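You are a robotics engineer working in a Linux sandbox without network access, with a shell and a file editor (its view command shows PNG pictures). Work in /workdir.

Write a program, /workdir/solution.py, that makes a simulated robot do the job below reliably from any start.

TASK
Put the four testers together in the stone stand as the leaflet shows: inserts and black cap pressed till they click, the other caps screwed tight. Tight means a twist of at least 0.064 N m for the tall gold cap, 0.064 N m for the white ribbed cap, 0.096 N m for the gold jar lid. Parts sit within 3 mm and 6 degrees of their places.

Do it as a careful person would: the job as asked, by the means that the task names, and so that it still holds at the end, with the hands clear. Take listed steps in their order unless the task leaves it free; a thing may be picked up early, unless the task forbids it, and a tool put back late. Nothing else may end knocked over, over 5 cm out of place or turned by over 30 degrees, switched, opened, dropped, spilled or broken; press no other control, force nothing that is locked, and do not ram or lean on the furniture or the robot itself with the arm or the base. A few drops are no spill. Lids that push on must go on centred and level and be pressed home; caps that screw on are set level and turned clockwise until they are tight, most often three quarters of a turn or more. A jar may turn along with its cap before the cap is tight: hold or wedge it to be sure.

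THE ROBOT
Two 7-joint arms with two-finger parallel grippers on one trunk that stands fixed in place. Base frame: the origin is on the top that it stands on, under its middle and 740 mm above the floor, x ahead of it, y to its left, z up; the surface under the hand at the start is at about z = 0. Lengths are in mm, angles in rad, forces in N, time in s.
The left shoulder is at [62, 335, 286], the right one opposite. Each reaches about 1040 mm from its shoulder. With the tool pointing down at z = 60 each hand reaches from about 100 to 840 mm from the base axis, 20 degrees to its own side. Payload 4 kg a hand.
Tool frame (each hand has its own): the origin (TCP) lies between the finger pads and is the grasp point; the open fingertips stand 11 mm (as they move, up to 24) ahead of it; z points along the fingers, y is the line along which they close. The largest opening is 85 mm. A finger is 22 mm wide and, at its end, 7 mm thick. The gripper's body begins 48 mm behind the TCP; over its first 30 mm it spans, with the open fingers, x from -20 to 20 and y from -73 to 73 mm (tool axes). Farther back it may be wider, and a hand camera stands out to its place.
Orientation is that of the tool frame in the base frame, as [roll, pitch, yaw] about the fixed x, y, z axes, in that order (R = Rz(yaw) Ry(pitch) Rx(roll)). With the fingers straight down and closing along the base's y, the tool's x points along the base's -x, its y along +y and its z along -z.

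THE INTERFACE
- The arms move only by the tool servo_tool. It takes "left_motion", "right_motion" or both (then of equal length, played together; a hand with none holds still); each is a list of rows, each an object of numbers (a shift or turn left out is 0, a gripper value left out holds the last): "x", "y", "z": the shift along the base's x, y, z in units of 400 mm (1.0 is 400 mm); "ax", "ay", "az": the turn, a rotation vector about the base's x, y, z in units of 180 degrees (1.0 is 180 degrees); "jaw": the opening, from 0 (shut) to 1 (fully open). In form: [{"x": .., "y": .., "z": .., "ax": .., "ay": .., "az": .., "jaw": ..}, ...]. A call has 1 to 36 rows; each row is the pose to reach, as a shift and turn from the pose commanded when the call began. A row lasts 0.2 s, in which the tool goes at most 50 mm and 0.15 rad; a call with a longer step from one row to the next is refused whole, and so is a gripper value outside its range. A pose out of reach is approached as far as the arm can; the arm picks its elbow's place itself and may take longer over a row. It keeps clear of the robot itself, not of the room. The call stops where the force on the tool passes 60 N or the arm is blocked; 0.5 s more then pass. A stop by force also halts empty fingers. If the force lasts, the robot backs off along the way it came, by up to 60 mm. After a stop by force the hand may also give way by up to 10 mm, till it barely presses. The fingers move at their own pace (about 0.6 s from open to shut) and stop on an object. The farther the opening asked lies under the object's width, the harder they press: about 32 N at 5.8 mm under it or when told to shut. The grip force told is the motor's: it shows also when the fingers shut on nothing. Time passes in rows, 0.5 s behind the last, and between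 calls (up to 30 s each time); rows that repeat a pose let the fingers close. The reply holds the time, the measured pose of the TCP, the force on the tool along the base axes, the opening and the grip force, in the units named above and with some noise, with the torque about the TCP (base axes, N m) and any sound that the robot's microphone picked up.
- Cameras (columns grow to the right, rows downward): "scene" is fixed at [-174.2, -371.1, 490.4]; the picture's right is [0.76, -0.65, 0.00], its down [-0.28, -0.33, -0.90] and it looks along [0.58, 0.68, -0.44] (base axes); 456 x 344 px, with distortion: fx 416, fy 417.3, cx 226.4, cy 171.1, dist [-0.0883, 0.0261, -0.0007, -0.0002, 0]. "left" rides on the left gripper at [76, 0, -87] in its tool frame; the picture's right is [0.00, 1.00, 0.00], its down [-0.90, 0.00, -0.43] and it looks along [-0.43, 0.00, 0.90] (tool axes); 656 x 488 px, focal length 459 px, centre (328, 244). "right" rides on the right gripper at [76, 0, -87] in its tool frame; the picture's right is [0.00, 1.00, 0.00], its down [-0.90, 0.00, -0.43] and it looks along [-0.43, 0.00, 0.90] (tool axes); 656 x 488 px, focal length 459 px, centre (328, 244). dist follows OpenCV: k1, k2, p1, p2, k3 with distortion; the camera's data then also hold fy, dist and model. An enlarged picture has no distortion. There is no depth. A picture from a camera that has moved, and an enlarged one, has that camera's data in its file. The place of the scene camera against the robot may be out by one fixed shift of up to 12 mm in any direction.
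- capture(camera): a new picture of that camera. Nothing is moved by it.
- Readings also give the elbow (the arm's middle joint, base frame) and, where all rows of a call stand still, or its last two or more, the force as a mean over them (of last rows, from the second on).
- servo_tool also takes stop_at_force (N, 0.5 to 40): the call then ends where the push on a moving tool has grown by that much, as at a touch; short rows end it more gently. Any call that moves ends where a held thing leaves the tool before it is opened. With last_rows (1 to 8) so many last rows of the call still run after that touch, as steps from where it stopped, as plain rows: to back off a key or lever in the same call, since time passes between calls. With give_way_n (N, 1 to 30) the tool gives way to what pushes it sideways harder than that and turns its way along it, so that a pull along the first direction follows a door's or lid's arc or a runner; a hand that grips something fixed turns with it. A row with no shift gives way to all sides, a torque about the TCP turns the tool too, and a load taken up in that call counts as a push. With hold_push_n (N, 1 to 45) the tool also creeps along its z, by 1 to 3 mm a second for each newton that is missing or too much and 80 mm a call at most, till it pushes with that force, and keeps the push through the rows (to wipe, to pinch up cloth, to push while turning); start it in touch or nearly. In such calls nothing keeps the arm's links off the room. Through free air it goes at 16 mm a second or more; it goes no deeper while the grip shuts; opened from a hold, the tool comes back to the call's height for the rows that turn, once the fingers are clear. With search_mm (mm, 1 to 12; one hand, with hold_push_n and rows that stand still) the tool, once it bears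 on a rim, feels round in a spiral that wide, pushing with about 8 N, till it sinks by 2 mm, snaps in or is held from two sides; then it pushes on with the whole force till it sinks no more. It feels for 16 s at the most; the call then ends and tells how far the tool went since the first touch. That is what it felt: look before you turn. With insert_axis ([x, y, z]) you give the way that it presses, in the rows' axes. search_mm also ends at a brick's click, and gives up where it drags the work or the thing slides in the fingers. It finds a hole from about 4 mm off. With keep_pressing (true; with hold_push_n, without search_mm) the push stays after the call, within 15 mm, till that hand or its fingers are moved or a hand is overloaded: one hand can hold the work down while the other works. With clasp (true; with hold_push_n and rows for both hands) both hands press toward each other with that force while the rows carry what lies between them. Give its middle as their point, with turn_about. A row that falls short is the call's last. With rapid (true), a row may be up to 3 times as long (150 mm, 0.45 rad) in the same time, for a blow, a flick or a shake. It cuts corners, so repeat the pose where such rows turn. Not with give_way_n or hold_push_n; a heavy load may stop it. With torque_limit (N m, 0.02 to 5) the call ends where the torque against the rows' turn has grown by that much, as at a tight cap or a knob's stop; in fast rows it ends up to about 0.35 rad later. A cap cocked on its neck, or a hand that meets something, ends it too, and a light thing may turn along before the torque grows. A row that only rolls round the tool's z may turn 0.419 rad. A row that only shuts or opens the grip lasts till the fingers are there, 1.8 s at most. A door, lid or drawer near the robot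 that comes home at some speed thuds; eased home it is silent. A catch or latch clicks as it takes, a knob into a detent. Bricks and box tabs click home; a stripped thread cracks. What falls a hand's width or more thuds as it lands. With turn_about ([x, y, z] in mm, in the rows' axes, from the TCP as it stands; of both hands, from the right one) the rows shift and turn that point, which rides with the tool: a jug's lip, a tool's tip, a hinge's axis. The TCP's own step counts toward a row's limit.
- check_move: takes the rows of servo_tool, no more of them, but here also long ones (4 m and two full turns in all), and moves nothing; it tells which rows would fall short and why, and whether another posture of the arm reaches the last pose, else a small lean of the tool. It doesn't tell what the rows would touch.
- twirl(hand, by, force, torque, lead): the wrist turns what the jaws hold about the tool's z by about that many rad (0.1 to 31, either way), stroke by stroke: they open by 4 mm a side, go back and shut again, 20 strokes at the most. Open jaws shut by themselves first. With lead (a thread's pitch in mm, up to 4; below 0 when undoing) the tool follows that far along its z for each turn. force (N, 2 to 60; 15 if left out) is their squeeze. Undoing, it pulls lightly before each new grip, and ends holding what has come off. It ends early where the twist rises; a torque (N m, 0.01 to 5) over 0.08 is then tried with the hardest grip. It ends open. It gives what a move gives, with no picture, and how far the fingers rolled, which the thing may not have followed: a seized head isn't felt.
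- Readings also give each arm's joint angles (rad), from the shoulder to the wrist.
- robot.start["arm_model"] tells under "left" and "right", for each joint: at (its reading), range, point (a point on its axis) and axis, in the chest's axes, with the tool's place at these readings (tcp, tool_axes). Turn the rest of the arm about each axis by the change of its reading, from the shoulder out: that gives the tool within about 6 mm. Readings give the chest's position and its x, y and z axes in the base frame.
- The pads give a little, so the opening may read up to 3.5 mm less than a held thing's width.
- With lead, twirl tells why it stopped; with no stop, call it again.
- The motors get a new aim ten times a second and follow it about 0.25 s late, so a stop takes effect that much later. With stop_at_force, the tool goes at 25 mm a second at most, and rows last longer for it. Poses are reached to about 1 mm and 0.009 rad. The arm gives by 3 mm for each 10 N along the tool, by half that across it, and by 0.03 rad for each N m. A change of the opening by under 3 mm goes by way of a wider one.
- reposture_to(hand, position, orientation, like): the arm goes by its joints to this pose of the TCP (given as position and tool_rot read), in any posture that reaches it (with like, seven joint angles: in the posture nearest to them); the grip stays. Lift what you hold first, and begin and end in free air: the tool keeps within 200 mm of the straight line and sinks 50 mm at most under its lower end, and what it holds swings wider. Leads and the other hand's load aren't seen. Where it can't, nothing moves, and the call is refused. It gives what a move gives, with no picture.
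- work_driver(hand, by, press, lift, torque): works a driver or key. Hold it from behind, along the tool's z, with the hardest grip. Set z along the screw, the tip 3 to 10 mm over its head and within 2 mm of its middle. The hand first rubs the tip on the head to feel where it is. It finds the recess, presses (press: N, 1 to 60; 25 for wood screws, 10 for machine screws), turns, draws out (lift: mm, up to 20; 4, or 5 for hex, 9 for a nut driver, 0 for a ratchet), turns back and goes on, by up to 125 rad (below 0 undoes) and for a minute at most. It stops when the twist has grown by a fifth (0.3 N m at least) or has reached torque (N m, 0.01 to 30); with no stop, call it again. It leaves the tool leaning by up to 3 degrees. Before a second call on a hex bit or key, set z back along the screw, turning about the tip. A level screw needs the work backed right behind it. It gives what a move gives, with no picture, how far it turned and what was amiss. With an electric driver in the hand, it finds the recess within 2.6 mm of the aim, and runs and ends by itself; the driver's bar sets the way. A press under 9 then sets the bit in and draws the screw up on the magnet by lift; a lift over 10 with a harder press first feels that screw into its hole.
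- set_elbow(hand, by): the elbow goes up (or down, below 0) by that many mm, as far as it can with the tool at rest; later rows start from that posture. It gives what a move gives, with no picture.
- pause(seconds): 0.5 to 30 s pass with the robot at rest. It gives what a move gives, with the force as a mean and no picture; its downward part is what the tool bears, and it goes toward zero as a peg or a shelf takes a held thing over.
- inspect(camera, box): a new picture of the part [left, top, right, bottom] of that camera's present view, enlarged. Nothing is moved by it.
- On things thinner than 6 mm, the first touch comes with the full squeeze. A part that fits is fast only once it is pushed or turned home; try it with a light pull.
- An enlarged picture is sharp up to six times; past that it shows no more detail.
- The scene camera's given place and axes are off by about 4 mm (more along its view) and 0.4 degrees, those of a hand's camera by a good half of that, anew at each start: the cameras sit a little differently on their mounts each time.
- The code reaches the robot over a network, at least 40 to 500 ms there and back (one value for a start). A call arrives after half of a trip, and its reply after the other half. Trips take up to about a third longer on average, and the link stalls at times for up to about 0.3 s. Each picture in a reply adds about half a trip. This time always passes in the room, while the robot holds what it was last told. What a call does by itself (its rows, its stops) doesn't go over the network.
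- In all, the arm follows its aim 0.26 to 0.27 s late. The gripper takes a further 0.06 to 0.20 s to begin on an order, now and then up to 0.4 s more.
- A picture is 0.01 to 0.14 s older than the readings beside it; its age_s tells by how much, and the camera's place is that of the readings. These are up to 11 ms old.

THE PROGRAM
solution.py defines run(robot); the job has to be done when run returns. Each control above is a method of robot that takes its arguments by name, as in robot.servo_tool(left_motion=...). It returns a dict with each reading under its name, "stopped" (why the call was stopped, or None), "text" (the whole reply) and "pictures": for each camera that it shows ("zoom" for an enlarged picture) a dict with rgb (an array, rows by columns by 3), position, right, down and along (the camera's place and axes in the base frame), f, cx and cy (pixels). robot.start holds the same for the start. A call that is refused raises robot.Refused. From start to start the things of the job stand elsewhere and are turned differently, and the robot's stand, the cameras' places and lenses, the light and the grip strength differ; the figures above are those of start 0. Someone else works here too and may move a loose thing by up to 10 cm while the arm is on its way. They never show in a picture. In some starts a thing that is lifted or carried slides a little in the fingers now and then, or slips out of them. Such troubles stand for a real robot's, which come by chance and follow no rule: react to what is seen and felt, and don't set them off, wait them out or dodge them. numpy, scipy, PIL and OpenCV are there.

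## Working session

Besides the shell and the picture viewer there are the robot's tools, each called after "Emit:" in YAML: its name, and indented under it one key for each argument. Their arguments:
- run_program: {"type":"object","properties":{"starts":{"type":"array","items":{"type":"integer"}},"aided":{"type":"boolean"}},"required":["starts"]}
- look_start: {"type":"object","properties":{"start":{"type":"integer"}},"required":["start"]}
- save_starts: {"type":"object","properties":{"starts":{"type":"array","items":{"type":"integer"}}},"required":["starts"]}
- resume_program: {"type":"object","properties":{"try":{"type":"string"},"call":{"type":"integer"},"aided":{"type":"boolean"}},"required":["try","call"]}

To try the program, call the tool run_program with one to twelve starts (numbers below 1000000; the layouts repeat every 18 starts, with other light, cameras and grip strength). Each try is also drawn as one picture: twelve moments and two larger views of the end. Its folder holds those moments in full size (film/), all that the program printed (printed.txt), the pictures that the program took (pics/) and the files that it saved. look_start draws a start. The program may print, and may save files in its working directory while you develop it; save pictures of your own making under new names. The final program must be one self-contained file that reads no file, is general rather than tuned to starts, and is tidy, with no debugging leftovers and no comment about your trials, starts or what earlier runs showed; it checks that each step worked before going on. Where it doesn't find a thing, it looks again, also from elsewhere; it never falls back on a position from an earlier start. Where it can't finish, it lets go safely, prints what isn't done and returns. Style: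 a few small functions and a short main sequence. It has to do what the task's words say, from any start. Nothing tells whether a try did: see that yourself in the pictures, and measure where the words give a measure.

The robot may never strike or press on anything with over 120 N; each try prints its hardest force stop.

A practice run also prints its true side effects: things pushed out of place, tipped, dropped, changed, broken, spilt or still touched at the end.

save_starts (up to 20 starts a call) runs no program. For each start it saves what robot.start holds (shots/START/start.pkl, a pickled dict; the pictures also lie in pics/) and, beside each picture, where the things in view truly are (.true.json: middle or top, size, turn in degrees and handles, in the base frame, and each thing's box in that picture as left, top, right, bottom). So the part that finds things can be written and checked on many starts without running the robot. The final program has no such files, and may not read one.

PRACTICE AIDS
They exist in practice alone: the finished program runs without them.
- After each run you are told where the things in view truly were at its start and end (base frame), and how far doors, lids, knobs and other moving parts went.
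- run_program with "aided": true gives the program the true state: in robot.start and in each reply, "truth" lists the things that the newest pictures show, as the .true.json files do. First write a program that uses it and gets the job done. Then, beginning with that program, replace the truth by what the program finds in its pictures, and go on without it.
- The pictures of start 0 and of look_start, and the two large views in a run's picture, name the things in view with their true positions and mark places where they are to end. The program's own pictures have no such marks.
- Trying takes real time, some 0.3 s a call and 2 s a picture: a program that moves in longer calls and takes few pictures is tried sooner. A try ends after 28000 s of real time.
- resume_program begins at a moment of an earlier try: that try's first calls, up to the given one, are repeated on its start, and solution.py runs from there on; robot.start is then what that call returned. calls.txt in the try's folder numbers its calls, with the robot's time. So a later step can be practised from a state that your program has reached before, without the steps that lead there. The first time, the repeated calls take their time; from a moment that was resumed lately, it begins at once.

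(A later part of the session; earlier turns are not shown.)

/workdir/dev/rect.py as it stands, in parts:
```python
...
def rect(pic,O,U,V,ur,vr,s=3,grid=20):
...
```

View /workdir/tmp/a.png

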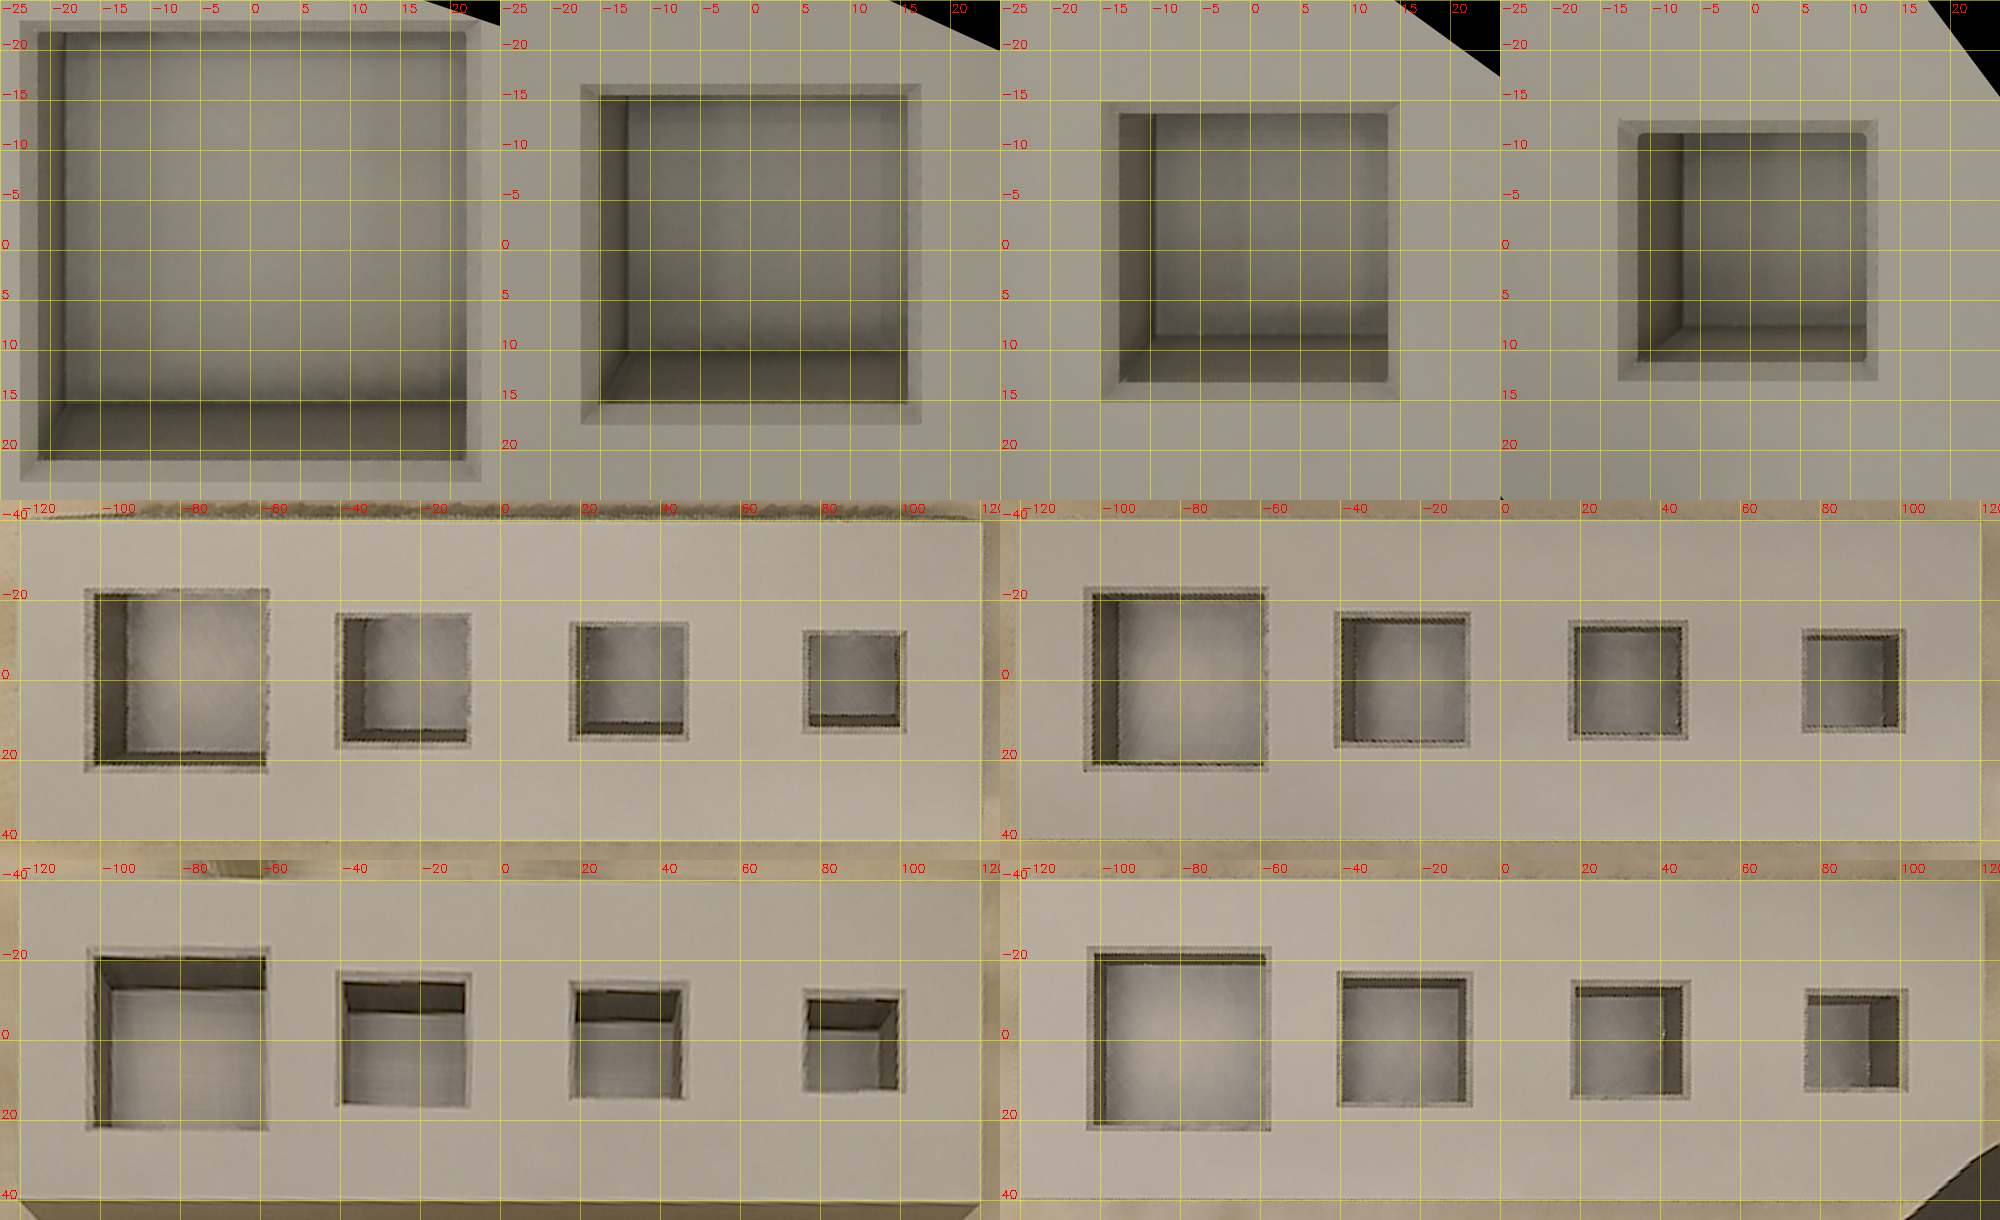

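```bash
cd /workdir; cat > dev/vis0.py <<'E'
import pickle,numpy as np,cv2,sys
from scipy.spatial.transform import Rotation as Rot
np.set_printoptions(precision=3,suppress=True,linewidth=160)
class View:
    def __init__(s,pic,mount=np.zeros(6)):
        s.rgb=pic['rgb']; s.f=pic['f']; s.c=np.array([pic['cx'],pic['cy']])-.5
        s.given=pic['position'],Rot.from_matrix([pic['right'],pic['down'],pic['along']]).as_matrix()
        s.set_mount(mount)
        im=cv2.GaussianBlur(np.log(s.rgb.astype(np.float32)+20),(0,0),.8)
        gx,gy=cv2.Scharr(im,-1,1,0)/32,cv2.Scharr(im,-1,0,1)/32
        s.tensor=np.dstack([(gx*gx-gy*gy).sum(2),(2*gx*gy).sum(2),(gx*gx+gy*gy).sum(2)])
    def set_mount(s,m):
        s.eye=s.given[0]+m[:3]@s.given[1]; s.axes=Rot.from_rotvec(m[3:]/200).as_matrix()@s.given[1]
    def project(s,P):
        q=(P-s.eye)@s.axes.T
        return q[...,:2]/q[...,2:]*s.f+s.c
    def pic(s): return dict(rgb=s.rgb,position=s.eye,right=s.axes[0],down=s.axes[1],along=s.axes[2],f=s.f,cx=s.c[0]+.5,cy=s.c[1]+.5)
def edge_near(view,uv,n,reach):
    t=np.linspace(-reach,reach,int(2*reach)*2+3)
    S=(uv[:,None]+t[:,None]*n[:,None]).astype(np.float32)
    T=cv2.remap(view.tensor,S,None,cv2.INTER_CUBIC)
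    a=T[...,0]*(n[:,:1]**2-n[:,1:]**2)+T[...,1]*2*n[:,:1]*n[:,1:]
    g=np.sqrt(np.maximum(a,0)); 
    peak=(g[:,1:-1]>g[:,:-2])&(g[:,1:-1]>=g[:,2:])
    w=peak*(np.maximum(a,0)/(T[...,2].clip(0)+.02**2))[:,1:-1]*np.exp(-(t[1:-1]/reach)**2*1.5)
    k=w.argmax(1); i=np.arange(len(k)); l,m,r=g[i,k],g[i,k+1],g[i,k+2]
    return t[k+1]+(t[1]-t[0])*np.clip(.5*(l-r)/(l-2*m+r-1e-9),-.5,.5), w[i,k]
def square(cx,cy,hx,hy,z,n=12):
    s=np.linspace(-.85,.85,n); P=[];T=[]
    for sg in(-1,1):
        P+= [np.c_[cx+s*hx,0*s+cy+sg*hy,0*s+z],np.c_[0*s+cx+sg*hx,cy+s*hy,0*s+z]]
        T+= [np.tile([1,0,0],(n,1)),np.tile([0,1,0],(n,1))]
    return np.vstack(P),np.vstack(T)
def fit(views,x,pts,reaches,prior=None):
    """pts(x,view)->P,T"""
    for reach in reaches:
        A=[];b=[];W=[]
        for v in views:
            P,T=pts(x,v); uv=v.project(P); t=v.project(P+.1*T)-uv; n=np.c_[-t[:,1],t[:,0]]/np.linalg.norm(t,axis=1)[:,None]
            px=v.f/np.linalg.norm(P.mean(0)-v.eye); rp=max(1.5,reach*px)
            off,w=edge_near(v,uv,n,rp)
            J=np.stack([((v.project(pts(x+d,v)[0])-uv)*n).sum(1)/.01 for d in np.eye(len(x))*.01],1); pts(x,v)
            A.append(J/rp);b.append(off/rp);W.append(w)
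        A=np.vstack(A);b=np.concatenate(b);W=np.concatenate(W); d=np.zeros(len(x))
        for _ in range(8):
            w=W/(1+((b-A@d)/.2)**2)
            d=np.linalg.solve(A.T@(A*w[:,None])+np.diag(np.full(len(x),1e-3) if prior is None else prior),A.T@(w*b))
        x=x+d
    return x,np.median(abs(b-A@d)[W>.2])
def calib(s,mode='cam',zooms=True,geo=True):
    d=pickle.load(open(f'runs/007_start{s}/close.pkl','rb'))
    views=[]
    for k,(p,r) in d.items():
        if k[0] not in('stand','pocket'): continue
        if mode=='tcp':
            R=Rot.from_euler('xyz',r['left_tool_rot']); A=R.apply([[0,1,0],[-.903,0,-.43],[-.43,0,.903]])
            p=dict(p,position=r['left_position']+R.apply([75.7,0,-86.9]),right=A[0],down=A[1],along=A[2])
        views.append(View(p))
    def pts(x,v):
        g=x[9:]; v.set_mount(x[:6])
        parts=[square(0,0,40+g[0],120+g[1],40+g[5],30)]
        for y,h in zip((-80,-24,32,88),(21,15,13,11)):
            parts+=[square(0,y,h+.5+g[2],h+.5+g[2],38.5+g[4]+g[5])]+([square(0,y,h+2+g[3],h+2+g[3],40+g[5])])
        R=Rot.from_euler('z',x[8]/100)
        return R.apply(np.vstack([p for p,t in parts]))+[x[6],x[7],0],R.apply(np.vstack([t for p,t in parts]))
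    x=np.r_[np.zeros(6),276,130,0,np.zeros(6)]
    x,e=fit(views[:6],x,pts,(8,8,6,5,4,3,3,2,2,1.5,1,1),np.r_[np.full(9,1e-3),np.full(6,1e5)]); print(s,mode,x[:9],e)
    x,e=fit(views,x,pts,(1,1,.7,.7,.7,.5,.5),np.r_[np.full(9,1e-3),np.full(6,1e5)]); print('   ',x[:9],e)
    y,e=fit(views,x,pts,(1,.7,.7,.5,.5)); print('   ',y,e)
    return x
if __name__=='__main__':
    out={}
    for s in (1,19,37):
        out[s]=calib(s); calib(s,'tcp')
    pickle.dump(out,open('tmp/cal.pkl','wb'))
E
time python3 dev/vis0.py
```

```text
1 cam [ -1.018  -3.547  -4.899   0.358   0.181   2.087 276.162 130.106   1.237] 0.14820637779342363
    [ -1.006  -3.664  -4.833   0.429   0.175   2.245 276.171 130.124   1.318] 0.15408870115485135
    [ -0.686  -3.723  -3.967   0.365   0.402   2.172 276.172 130.15    1.273  -0.338  -0.382   0.095  -0.053  -0.5    -0.386] 0.12128665953288191
1 tcp [ -1.566  -2.578  -4.778  -0.192  -0.205   3.723 276.013 129.941   2.01 ] 0.17070995136995304
    [ -1.508  -2.554  -4.75   -0.208  -0.17    3.545 276.029 129.932   1.919] 0.17111791302685064
    [ -1.141  -2.793  -4.522   0.05    0.067   2.568 276.017 129.967   1.416  -0.36   -0.397   0.066  -0.077  -0.459   0.707] 0.14272035910136358
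19 cam [ -0.175   2.716  -2.308  -1.583  -0.058  -0.562 275.644 129.555  -0.479] 0.24775124779822608
    [  0.102   1.695  -2.203  -1.029   0.135  -0.269 275.624 129.669  -0.353] 0.2429061729158009
    [ -0.425   1.849  -0.742  -1.267  -0.234   0.731 275.706 129.59    0.135  -0.18   -0.261   0.027  -0.381  -1.035  -0.809] 0.18988659749861364
19 tcp [ -0.311   1.061  -1.622  -0.632  -0.13    1.443 275.907 130.008   0.564] 0.2555798192156297
    [  0.436   0.897  -1.608  -0.545   0.303   0.81  276.06  130.005   0.273] 0.24069567665370994
    [ -0.041   0.477  -0.737  -0.379   0.009   0.935 276.015 130.043   0.321  -0.224  -0.304  -0.017  -0.335  -1.064   0.074] 0.20533059207621096
37 cam [  1.341   1.469   0.129   0.287   1.086  -0.113 276.611 129.661  -0.036] 0.18387892199189176
    [  1.415   1.441   0.171   0.319   1.104   0.114 276.679 129.635   0.076] 0.20870674454586813
    [  1.36    0.896   1.786   0.462   1.083   0.119 276.684 129.711   0.074  -0.231  -0.381  -0.021  -0.202  -0.755  -0.693] 0.14239720878866133
37 tcp [  0.823   1.767   0.592   0.092   0.642   0.581 275.849 129.95    0.376] 0.15723581426564193
    [  1.029   1.877   0.58    0.039   0.791  -0.675 275.853 129.927  -0.274] 0.1639870657986788
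    [  1.205   1.619   0.333   0.288   0.922  -0.57  275.846 129.938  -0.225  -0.259  -0.348   0.006  -0.235  -1.096   1.311] 0.14260095226278086
real	1m14.609s
user	1m12.456s
sys	0m1.237s
```

```bash
cd /workdir; cat > dev/cal1.py <<'E'
import sys; sys.path.insert(0,'dev')
from vis0 import *
from rect import rect
def tcpview(p,r,side='left'):
    R=Rot.from_euler('xyz',r[side+'_tool_rot']); A=R.apply([[0,1,0],[-.903,0,-.43],[-.43,0,.903]])
    return View(dict(p,position=r[side+'_position']+R.apply([75.7,0,-86.9]),right=A[0],down=A[1],along=A[2]))
parts=[square(0,0,39.75,119.7,40,40)]
for y,h in zip((-80,-24,32,88),(21,15,13,11)):
    parts+=[square(0,y,h+.5,h+.5,38),square(0,y,h+1.9,h+1.9,40)]
P0,T0=np.vstack([p for p,t in parts]),np.vstack([t for p,t in parts])
def place(x):
    R=Rot.from_euler('z',x[2]/100); return R.apply(P0)+[x[0],x[1],0],R.apply(T0)
if __name__=='__main__':
  out={};ims=[]
  for s in (1,19,37):
    d=pickle.load(open(f'runs/007_start{s}/close.pkl','rb'))
    for mode in('tcp','cam'):
        views=[tcpview(p,r) if mode=='tcp' else View(p) for k,(p,r) in d.items() if k[0] in('stand','pocket')]
        f0=[v.f for v in views]
        def pts(x,v):
            v.set_mount(x[:6]); v.f=f0[views.index(v)]*(1+x[9]/200); return place(x[6:9])
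        x=np.r_[np.zeros(6),276,130,0,0]
        pr=np.r_[np.full(9,1e-3),1e6]
        x,e=fit(views[:6],x,pts,(8,8,6,5,4,3,3,2,2,1.5,1,1),pr)
        x,e=fit(views,x,pts,(1,1,1,1,.7,.7,.7,.5,.5),pr); print(s,mode,x,e)
        y,e=fit(views,x,pts,(1,1,.7,.7,.7,.5,.5)); print('    free f',y,e)
        res=[]
        for v in views:
            pts(x,v); res.append(fit([v],x[6:9],lambda x,v:place(x),(1,.7,.5,.5))[0]-x[6:9])
        print(np.array(res).T)
        if mode=='tcp':
            out[s]=x
            for v in views[:2]:
                im=cv2.resize(v.rgb[...,::-1],None,fx=3,fy=3,interpolation=cv2.INTER_CUBIC)
                for u in v.project(place(x[6:9])[0]): cv2.circle(im,tuple(((u+.5)*3-.5).round().astype(int)),1,(0,0,255),-1)
                ims.append(im[200:900,650:1300])
  cv2.imwrite('tmp/a.png',np.vstack([np.hstack(ims[::2]),np.hstack(ims[1::2])]))
  pickle.dump(out,open('tmp/cal.pkl','wb'))
E
export OMP_NUM_THREADS=1; time python3 dev/cal1.py
```

```text
1 tcp [ -1.187  -2.934  -3.964  -0.001   0.034   2.682 276.042 129.975   1.487  -0.   ] 0.16610397882156028
    free f [ -1.173  -2.918  -3.561  -0.01    0.046   2.679 276.041 129.983   1.486  -0.277] 0.16623712986885975
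[[-0.013  0.027 -0.038 -0.058 -0.083 -0.013 -0.017  0.151  0.463  0.013]
 [-0.206  0.247 -0.155  0.064  0.049 -0.164  0.235  0.021  0.01  -0.046]
 [-0.074 -0.021  0.142  0.01  -0.026 -0.044  0.018 -0.056  0.122 -0.117]]
1 cam [ -0.199  -3.843  -4.254   0.477   0.724  -0.776 276.157 130.134  -0.225  -0.   ] 0.14440679283540725
    free f [ -0.191  -3.786  -3.749   0.435   0.732  -0.777 276.158 130.134  -0.224  -0.36 ] 0.1445704060090423
[[-0.044  0.006  0.201 -0.029  0.003  0.204  0.036 -0.23   0.07  -0.244]
 [ 0.053 -0.057 -0.1   -0.037 -0.035  0.106 -0.198  0.111  0.027  0.153]
 [ 0.023 -0.007  0.021  0.032 -0.031 -0.046 -0.032 -0.054 -0.124 -0.082]]
19 tcp [ -1.605   0.74   -0.827  -0.495  -1.045   4.962 275.871 130.035   2.348   0.   ] 0.25040612190716566
    free f [ -1.55    0.646  -2.315  -0.417  -1.003   5.007 275.873 130.042   2.37    1.032] 0.24429291468216688
[[ 0.017  0.018  0.215  0.166 -0.486  0.101 -0.036 -0.161  0.044  0.153]
 [ 0.007 -0.049 -0.086  0.238 -0.154 -0.054 -0.092  0.175  0.076 -0.446]
 [-0.014 -0.113  0.43   0.141 -0.093 -0.115  0.158  0.172  0.172  0.171]]
19 cam [  0.098   1.769  -1.431  -1.093   0.054   0.571 275.735 129.64    0.021   0.   ] 0.25252816419888063
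    free f [  0.098   1.766  -1.431  -1.091   0.054   0.569 275.735 129.639   0.021  -0.001] 0.2518431091997244
[[-0.046 -0.003  0.549  0.055 -0.325  0.115 -0.039 -0.316 -0.189  0.198]
 [ 0.099 -0.203  0.081 -0.228 -0.096  0.081  0.177  0.16  -0.042  0.142]
 [ 0.07  -0.017  0.076  0.     0.054 -0.193  0.075 -0.008 -0.038  0.096]]
37 tcp [  1.103   1.611   1.292   0.139   0.855  -0.619 275.856 129.976  -0.247   0.   ] 0.1757723584785809
    free f [  1.178   1.605  -0.705   0.157   0.913  -0.489 275.844 129.972  -0.186   1.471] 0.17317461472364878
[[-0.008  0.056 -0.063 -0.041  0.021 -0.029 -0.038 -0.008  0.372 -0.375]
 [-0.158  0.134 -0.095 -0.041  0.209 -0.307  0.274 -0.086 -0.128  0.13 ]
 [-0.021  0.038 -0.008 -0.022  0.047 -0.021  0.025  0.079  0.027  0.179]]
37 cam [  1.358   1.231   0.893   0.386   1.071   0.081 276.687 129.655   0.061   0.   ] 0.17030347258485434
    free f [  1.353   1.217   0.72    0.397   1.066   0.083 276.686 129.655   0.062   0.124] 0.17156382552145524
[[ 0.033 -0.039  0.332 -0.101 -0.24   0.096 -0.037  0.13   0.103  0.025]
 [ 0.01  -0.025 -0.061  0.14  -0.038  0.114 -0.125  0.179  0.014 -0.06 ]
 [-0.001  0.057  0.051 -0.018 -0.027 -0.17   0.034 -0.041 -0.14   0.063]]
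real	0m17.462s
user	0m15.807s
sys	0m1.291s
```

View /workdir/tmp/a.png

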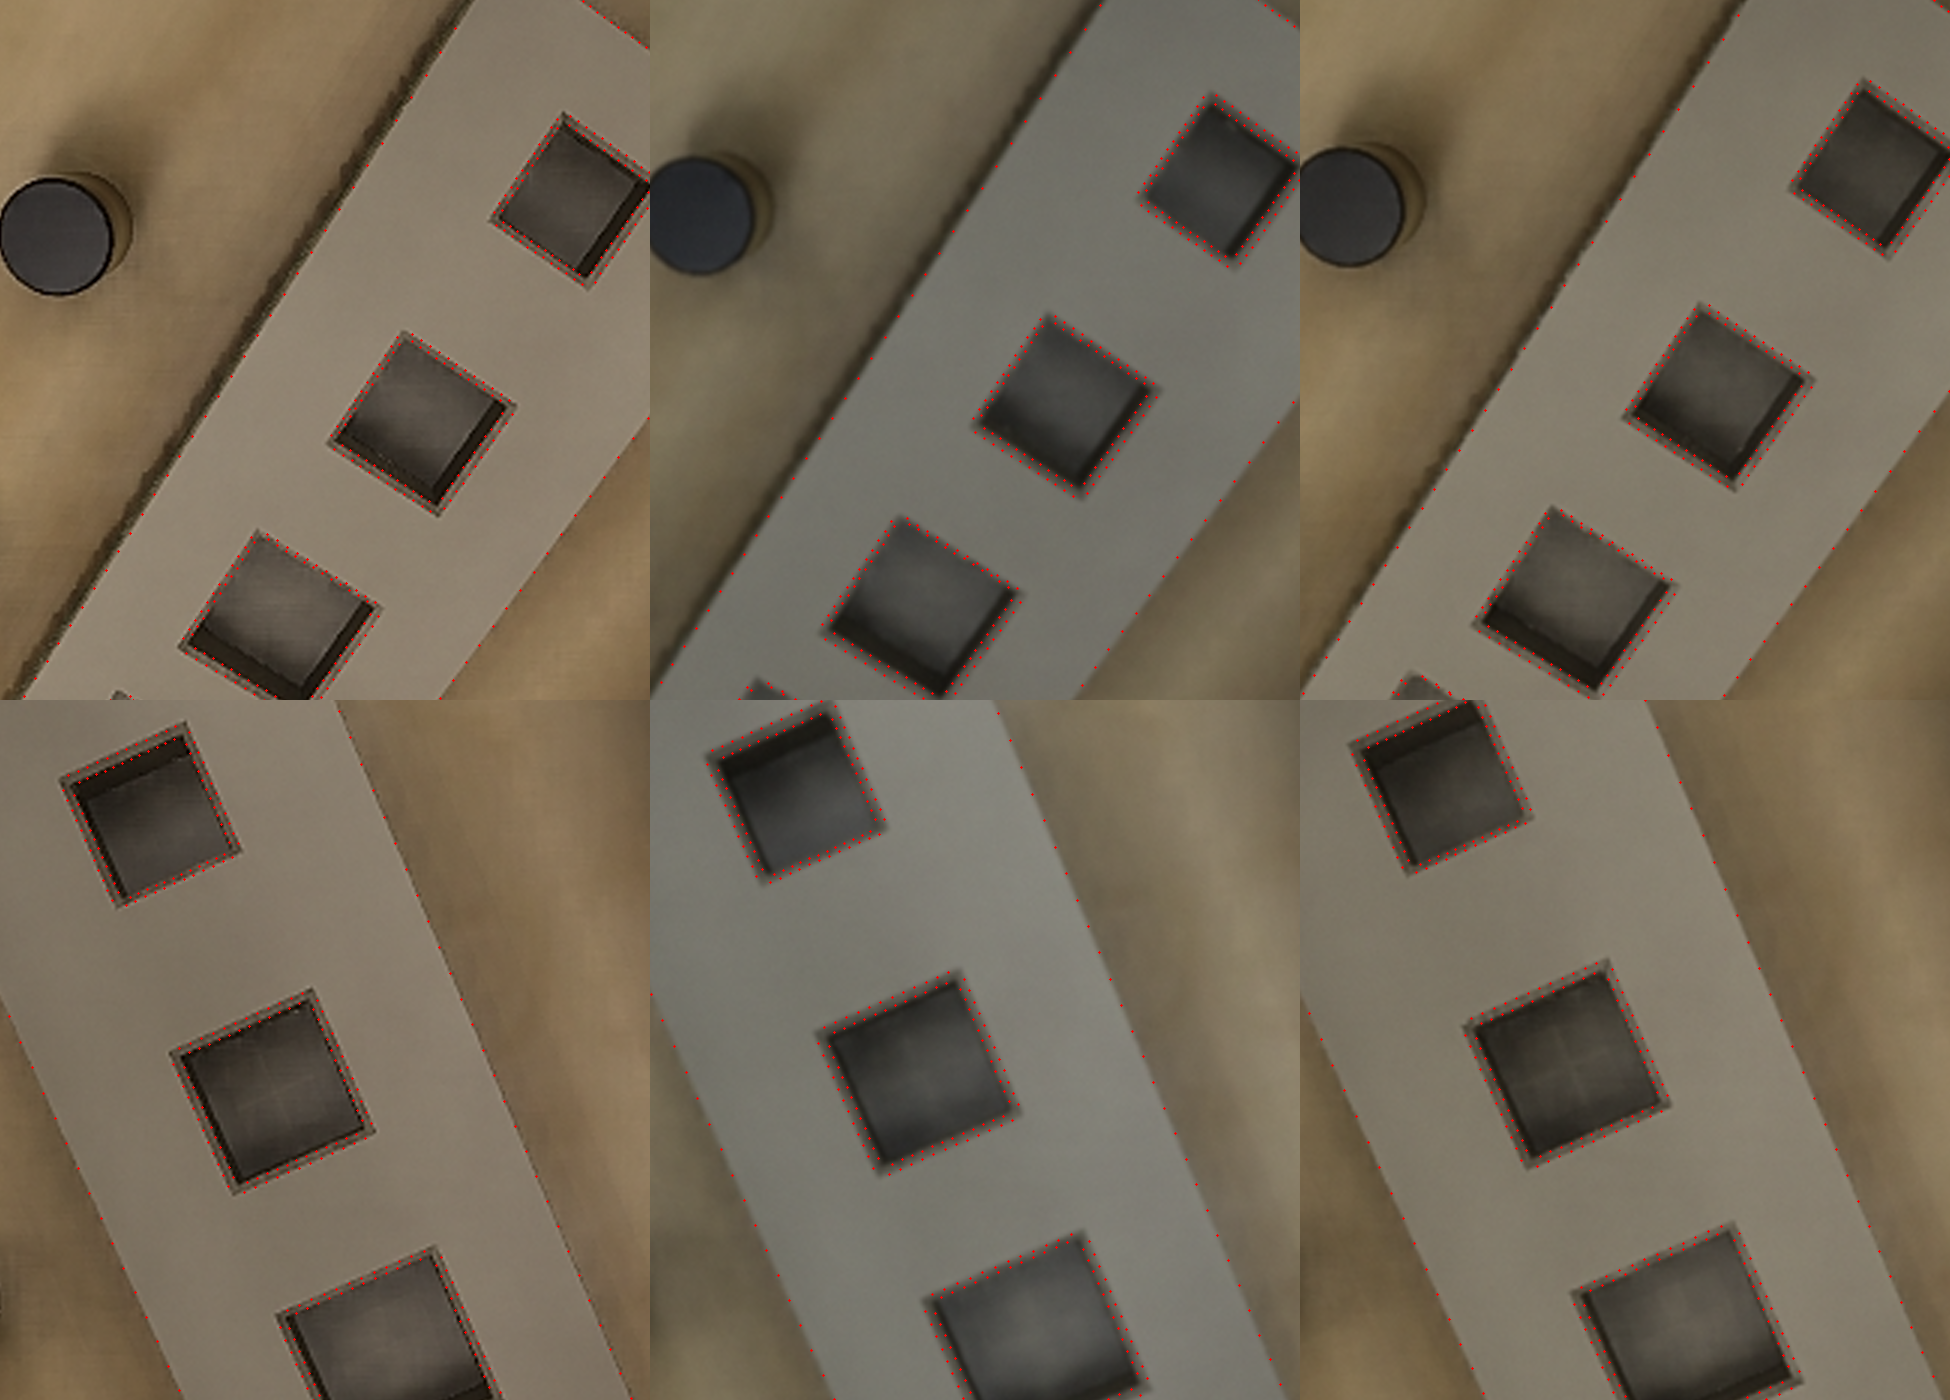

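```bash
cd /workdir; cat > dev/prof.py <<'E'
import sys; sys.path.insert(0,'dev')
from vis0 import *
from rect import rect
d=pickle.load(open('runs/007_start37/close.pkl','rb'))
m=np.array([1.358,1.231,0.893,0.386,1.071,0.081]); off=np.array([0.687,-0.345,0])
things=dict(rollon=[491,353,32],spray=[348,296,34],oil=[450,245,26],jar=[208,310,19],ball=[401,213,54],drip=[401,117,53],gold=[399,55,15],lid=[318,-75,11])
tops=dict(rollon=53,spray=57,oil=41,jar=27,ball=52,drip=52,gold=29,lid=21)
A=[];B=[]
for n,p in things.items():
    v=View(d[n,1.05][0],m); c=np.array([p[0],p[1],0.])+off
    h=c-v.eye; h[2]=0; h/=np.linalg.norm(h); u=np.cross(h,[0,0,1])
    zr=(-72,3) if n in('rollon','spray','oil','ball','drip') else (-55,20)
    A.append(rect(v.pic(),c,u,[0,0,-1],(-30,30),zr,8,5))
    v=View(d[n,0.05][0],m)
    yaw=dict(rollon=58,spray=-121,oil=-17,jar=-29).get(n,0); R=Rot.from_euler('z',yaw,degrees=True).as_matrix()
    B.append(rect(v.pic(),c+[0,0,tops[n]],R[:,0],R[:,1],(-24,24),(-24,24),10,5))
cv2.imwrite('tmp/a.png',np.vstack([np.hstack(A[:4]),np.hstack(B[:4])]))
cv2.imwrite('tmp/b.png',np.vstack([np.hstack(A[4:]),np.hstack(B[4:])]))
E
python3 dev/prof.py
```

```text
(no output)
```

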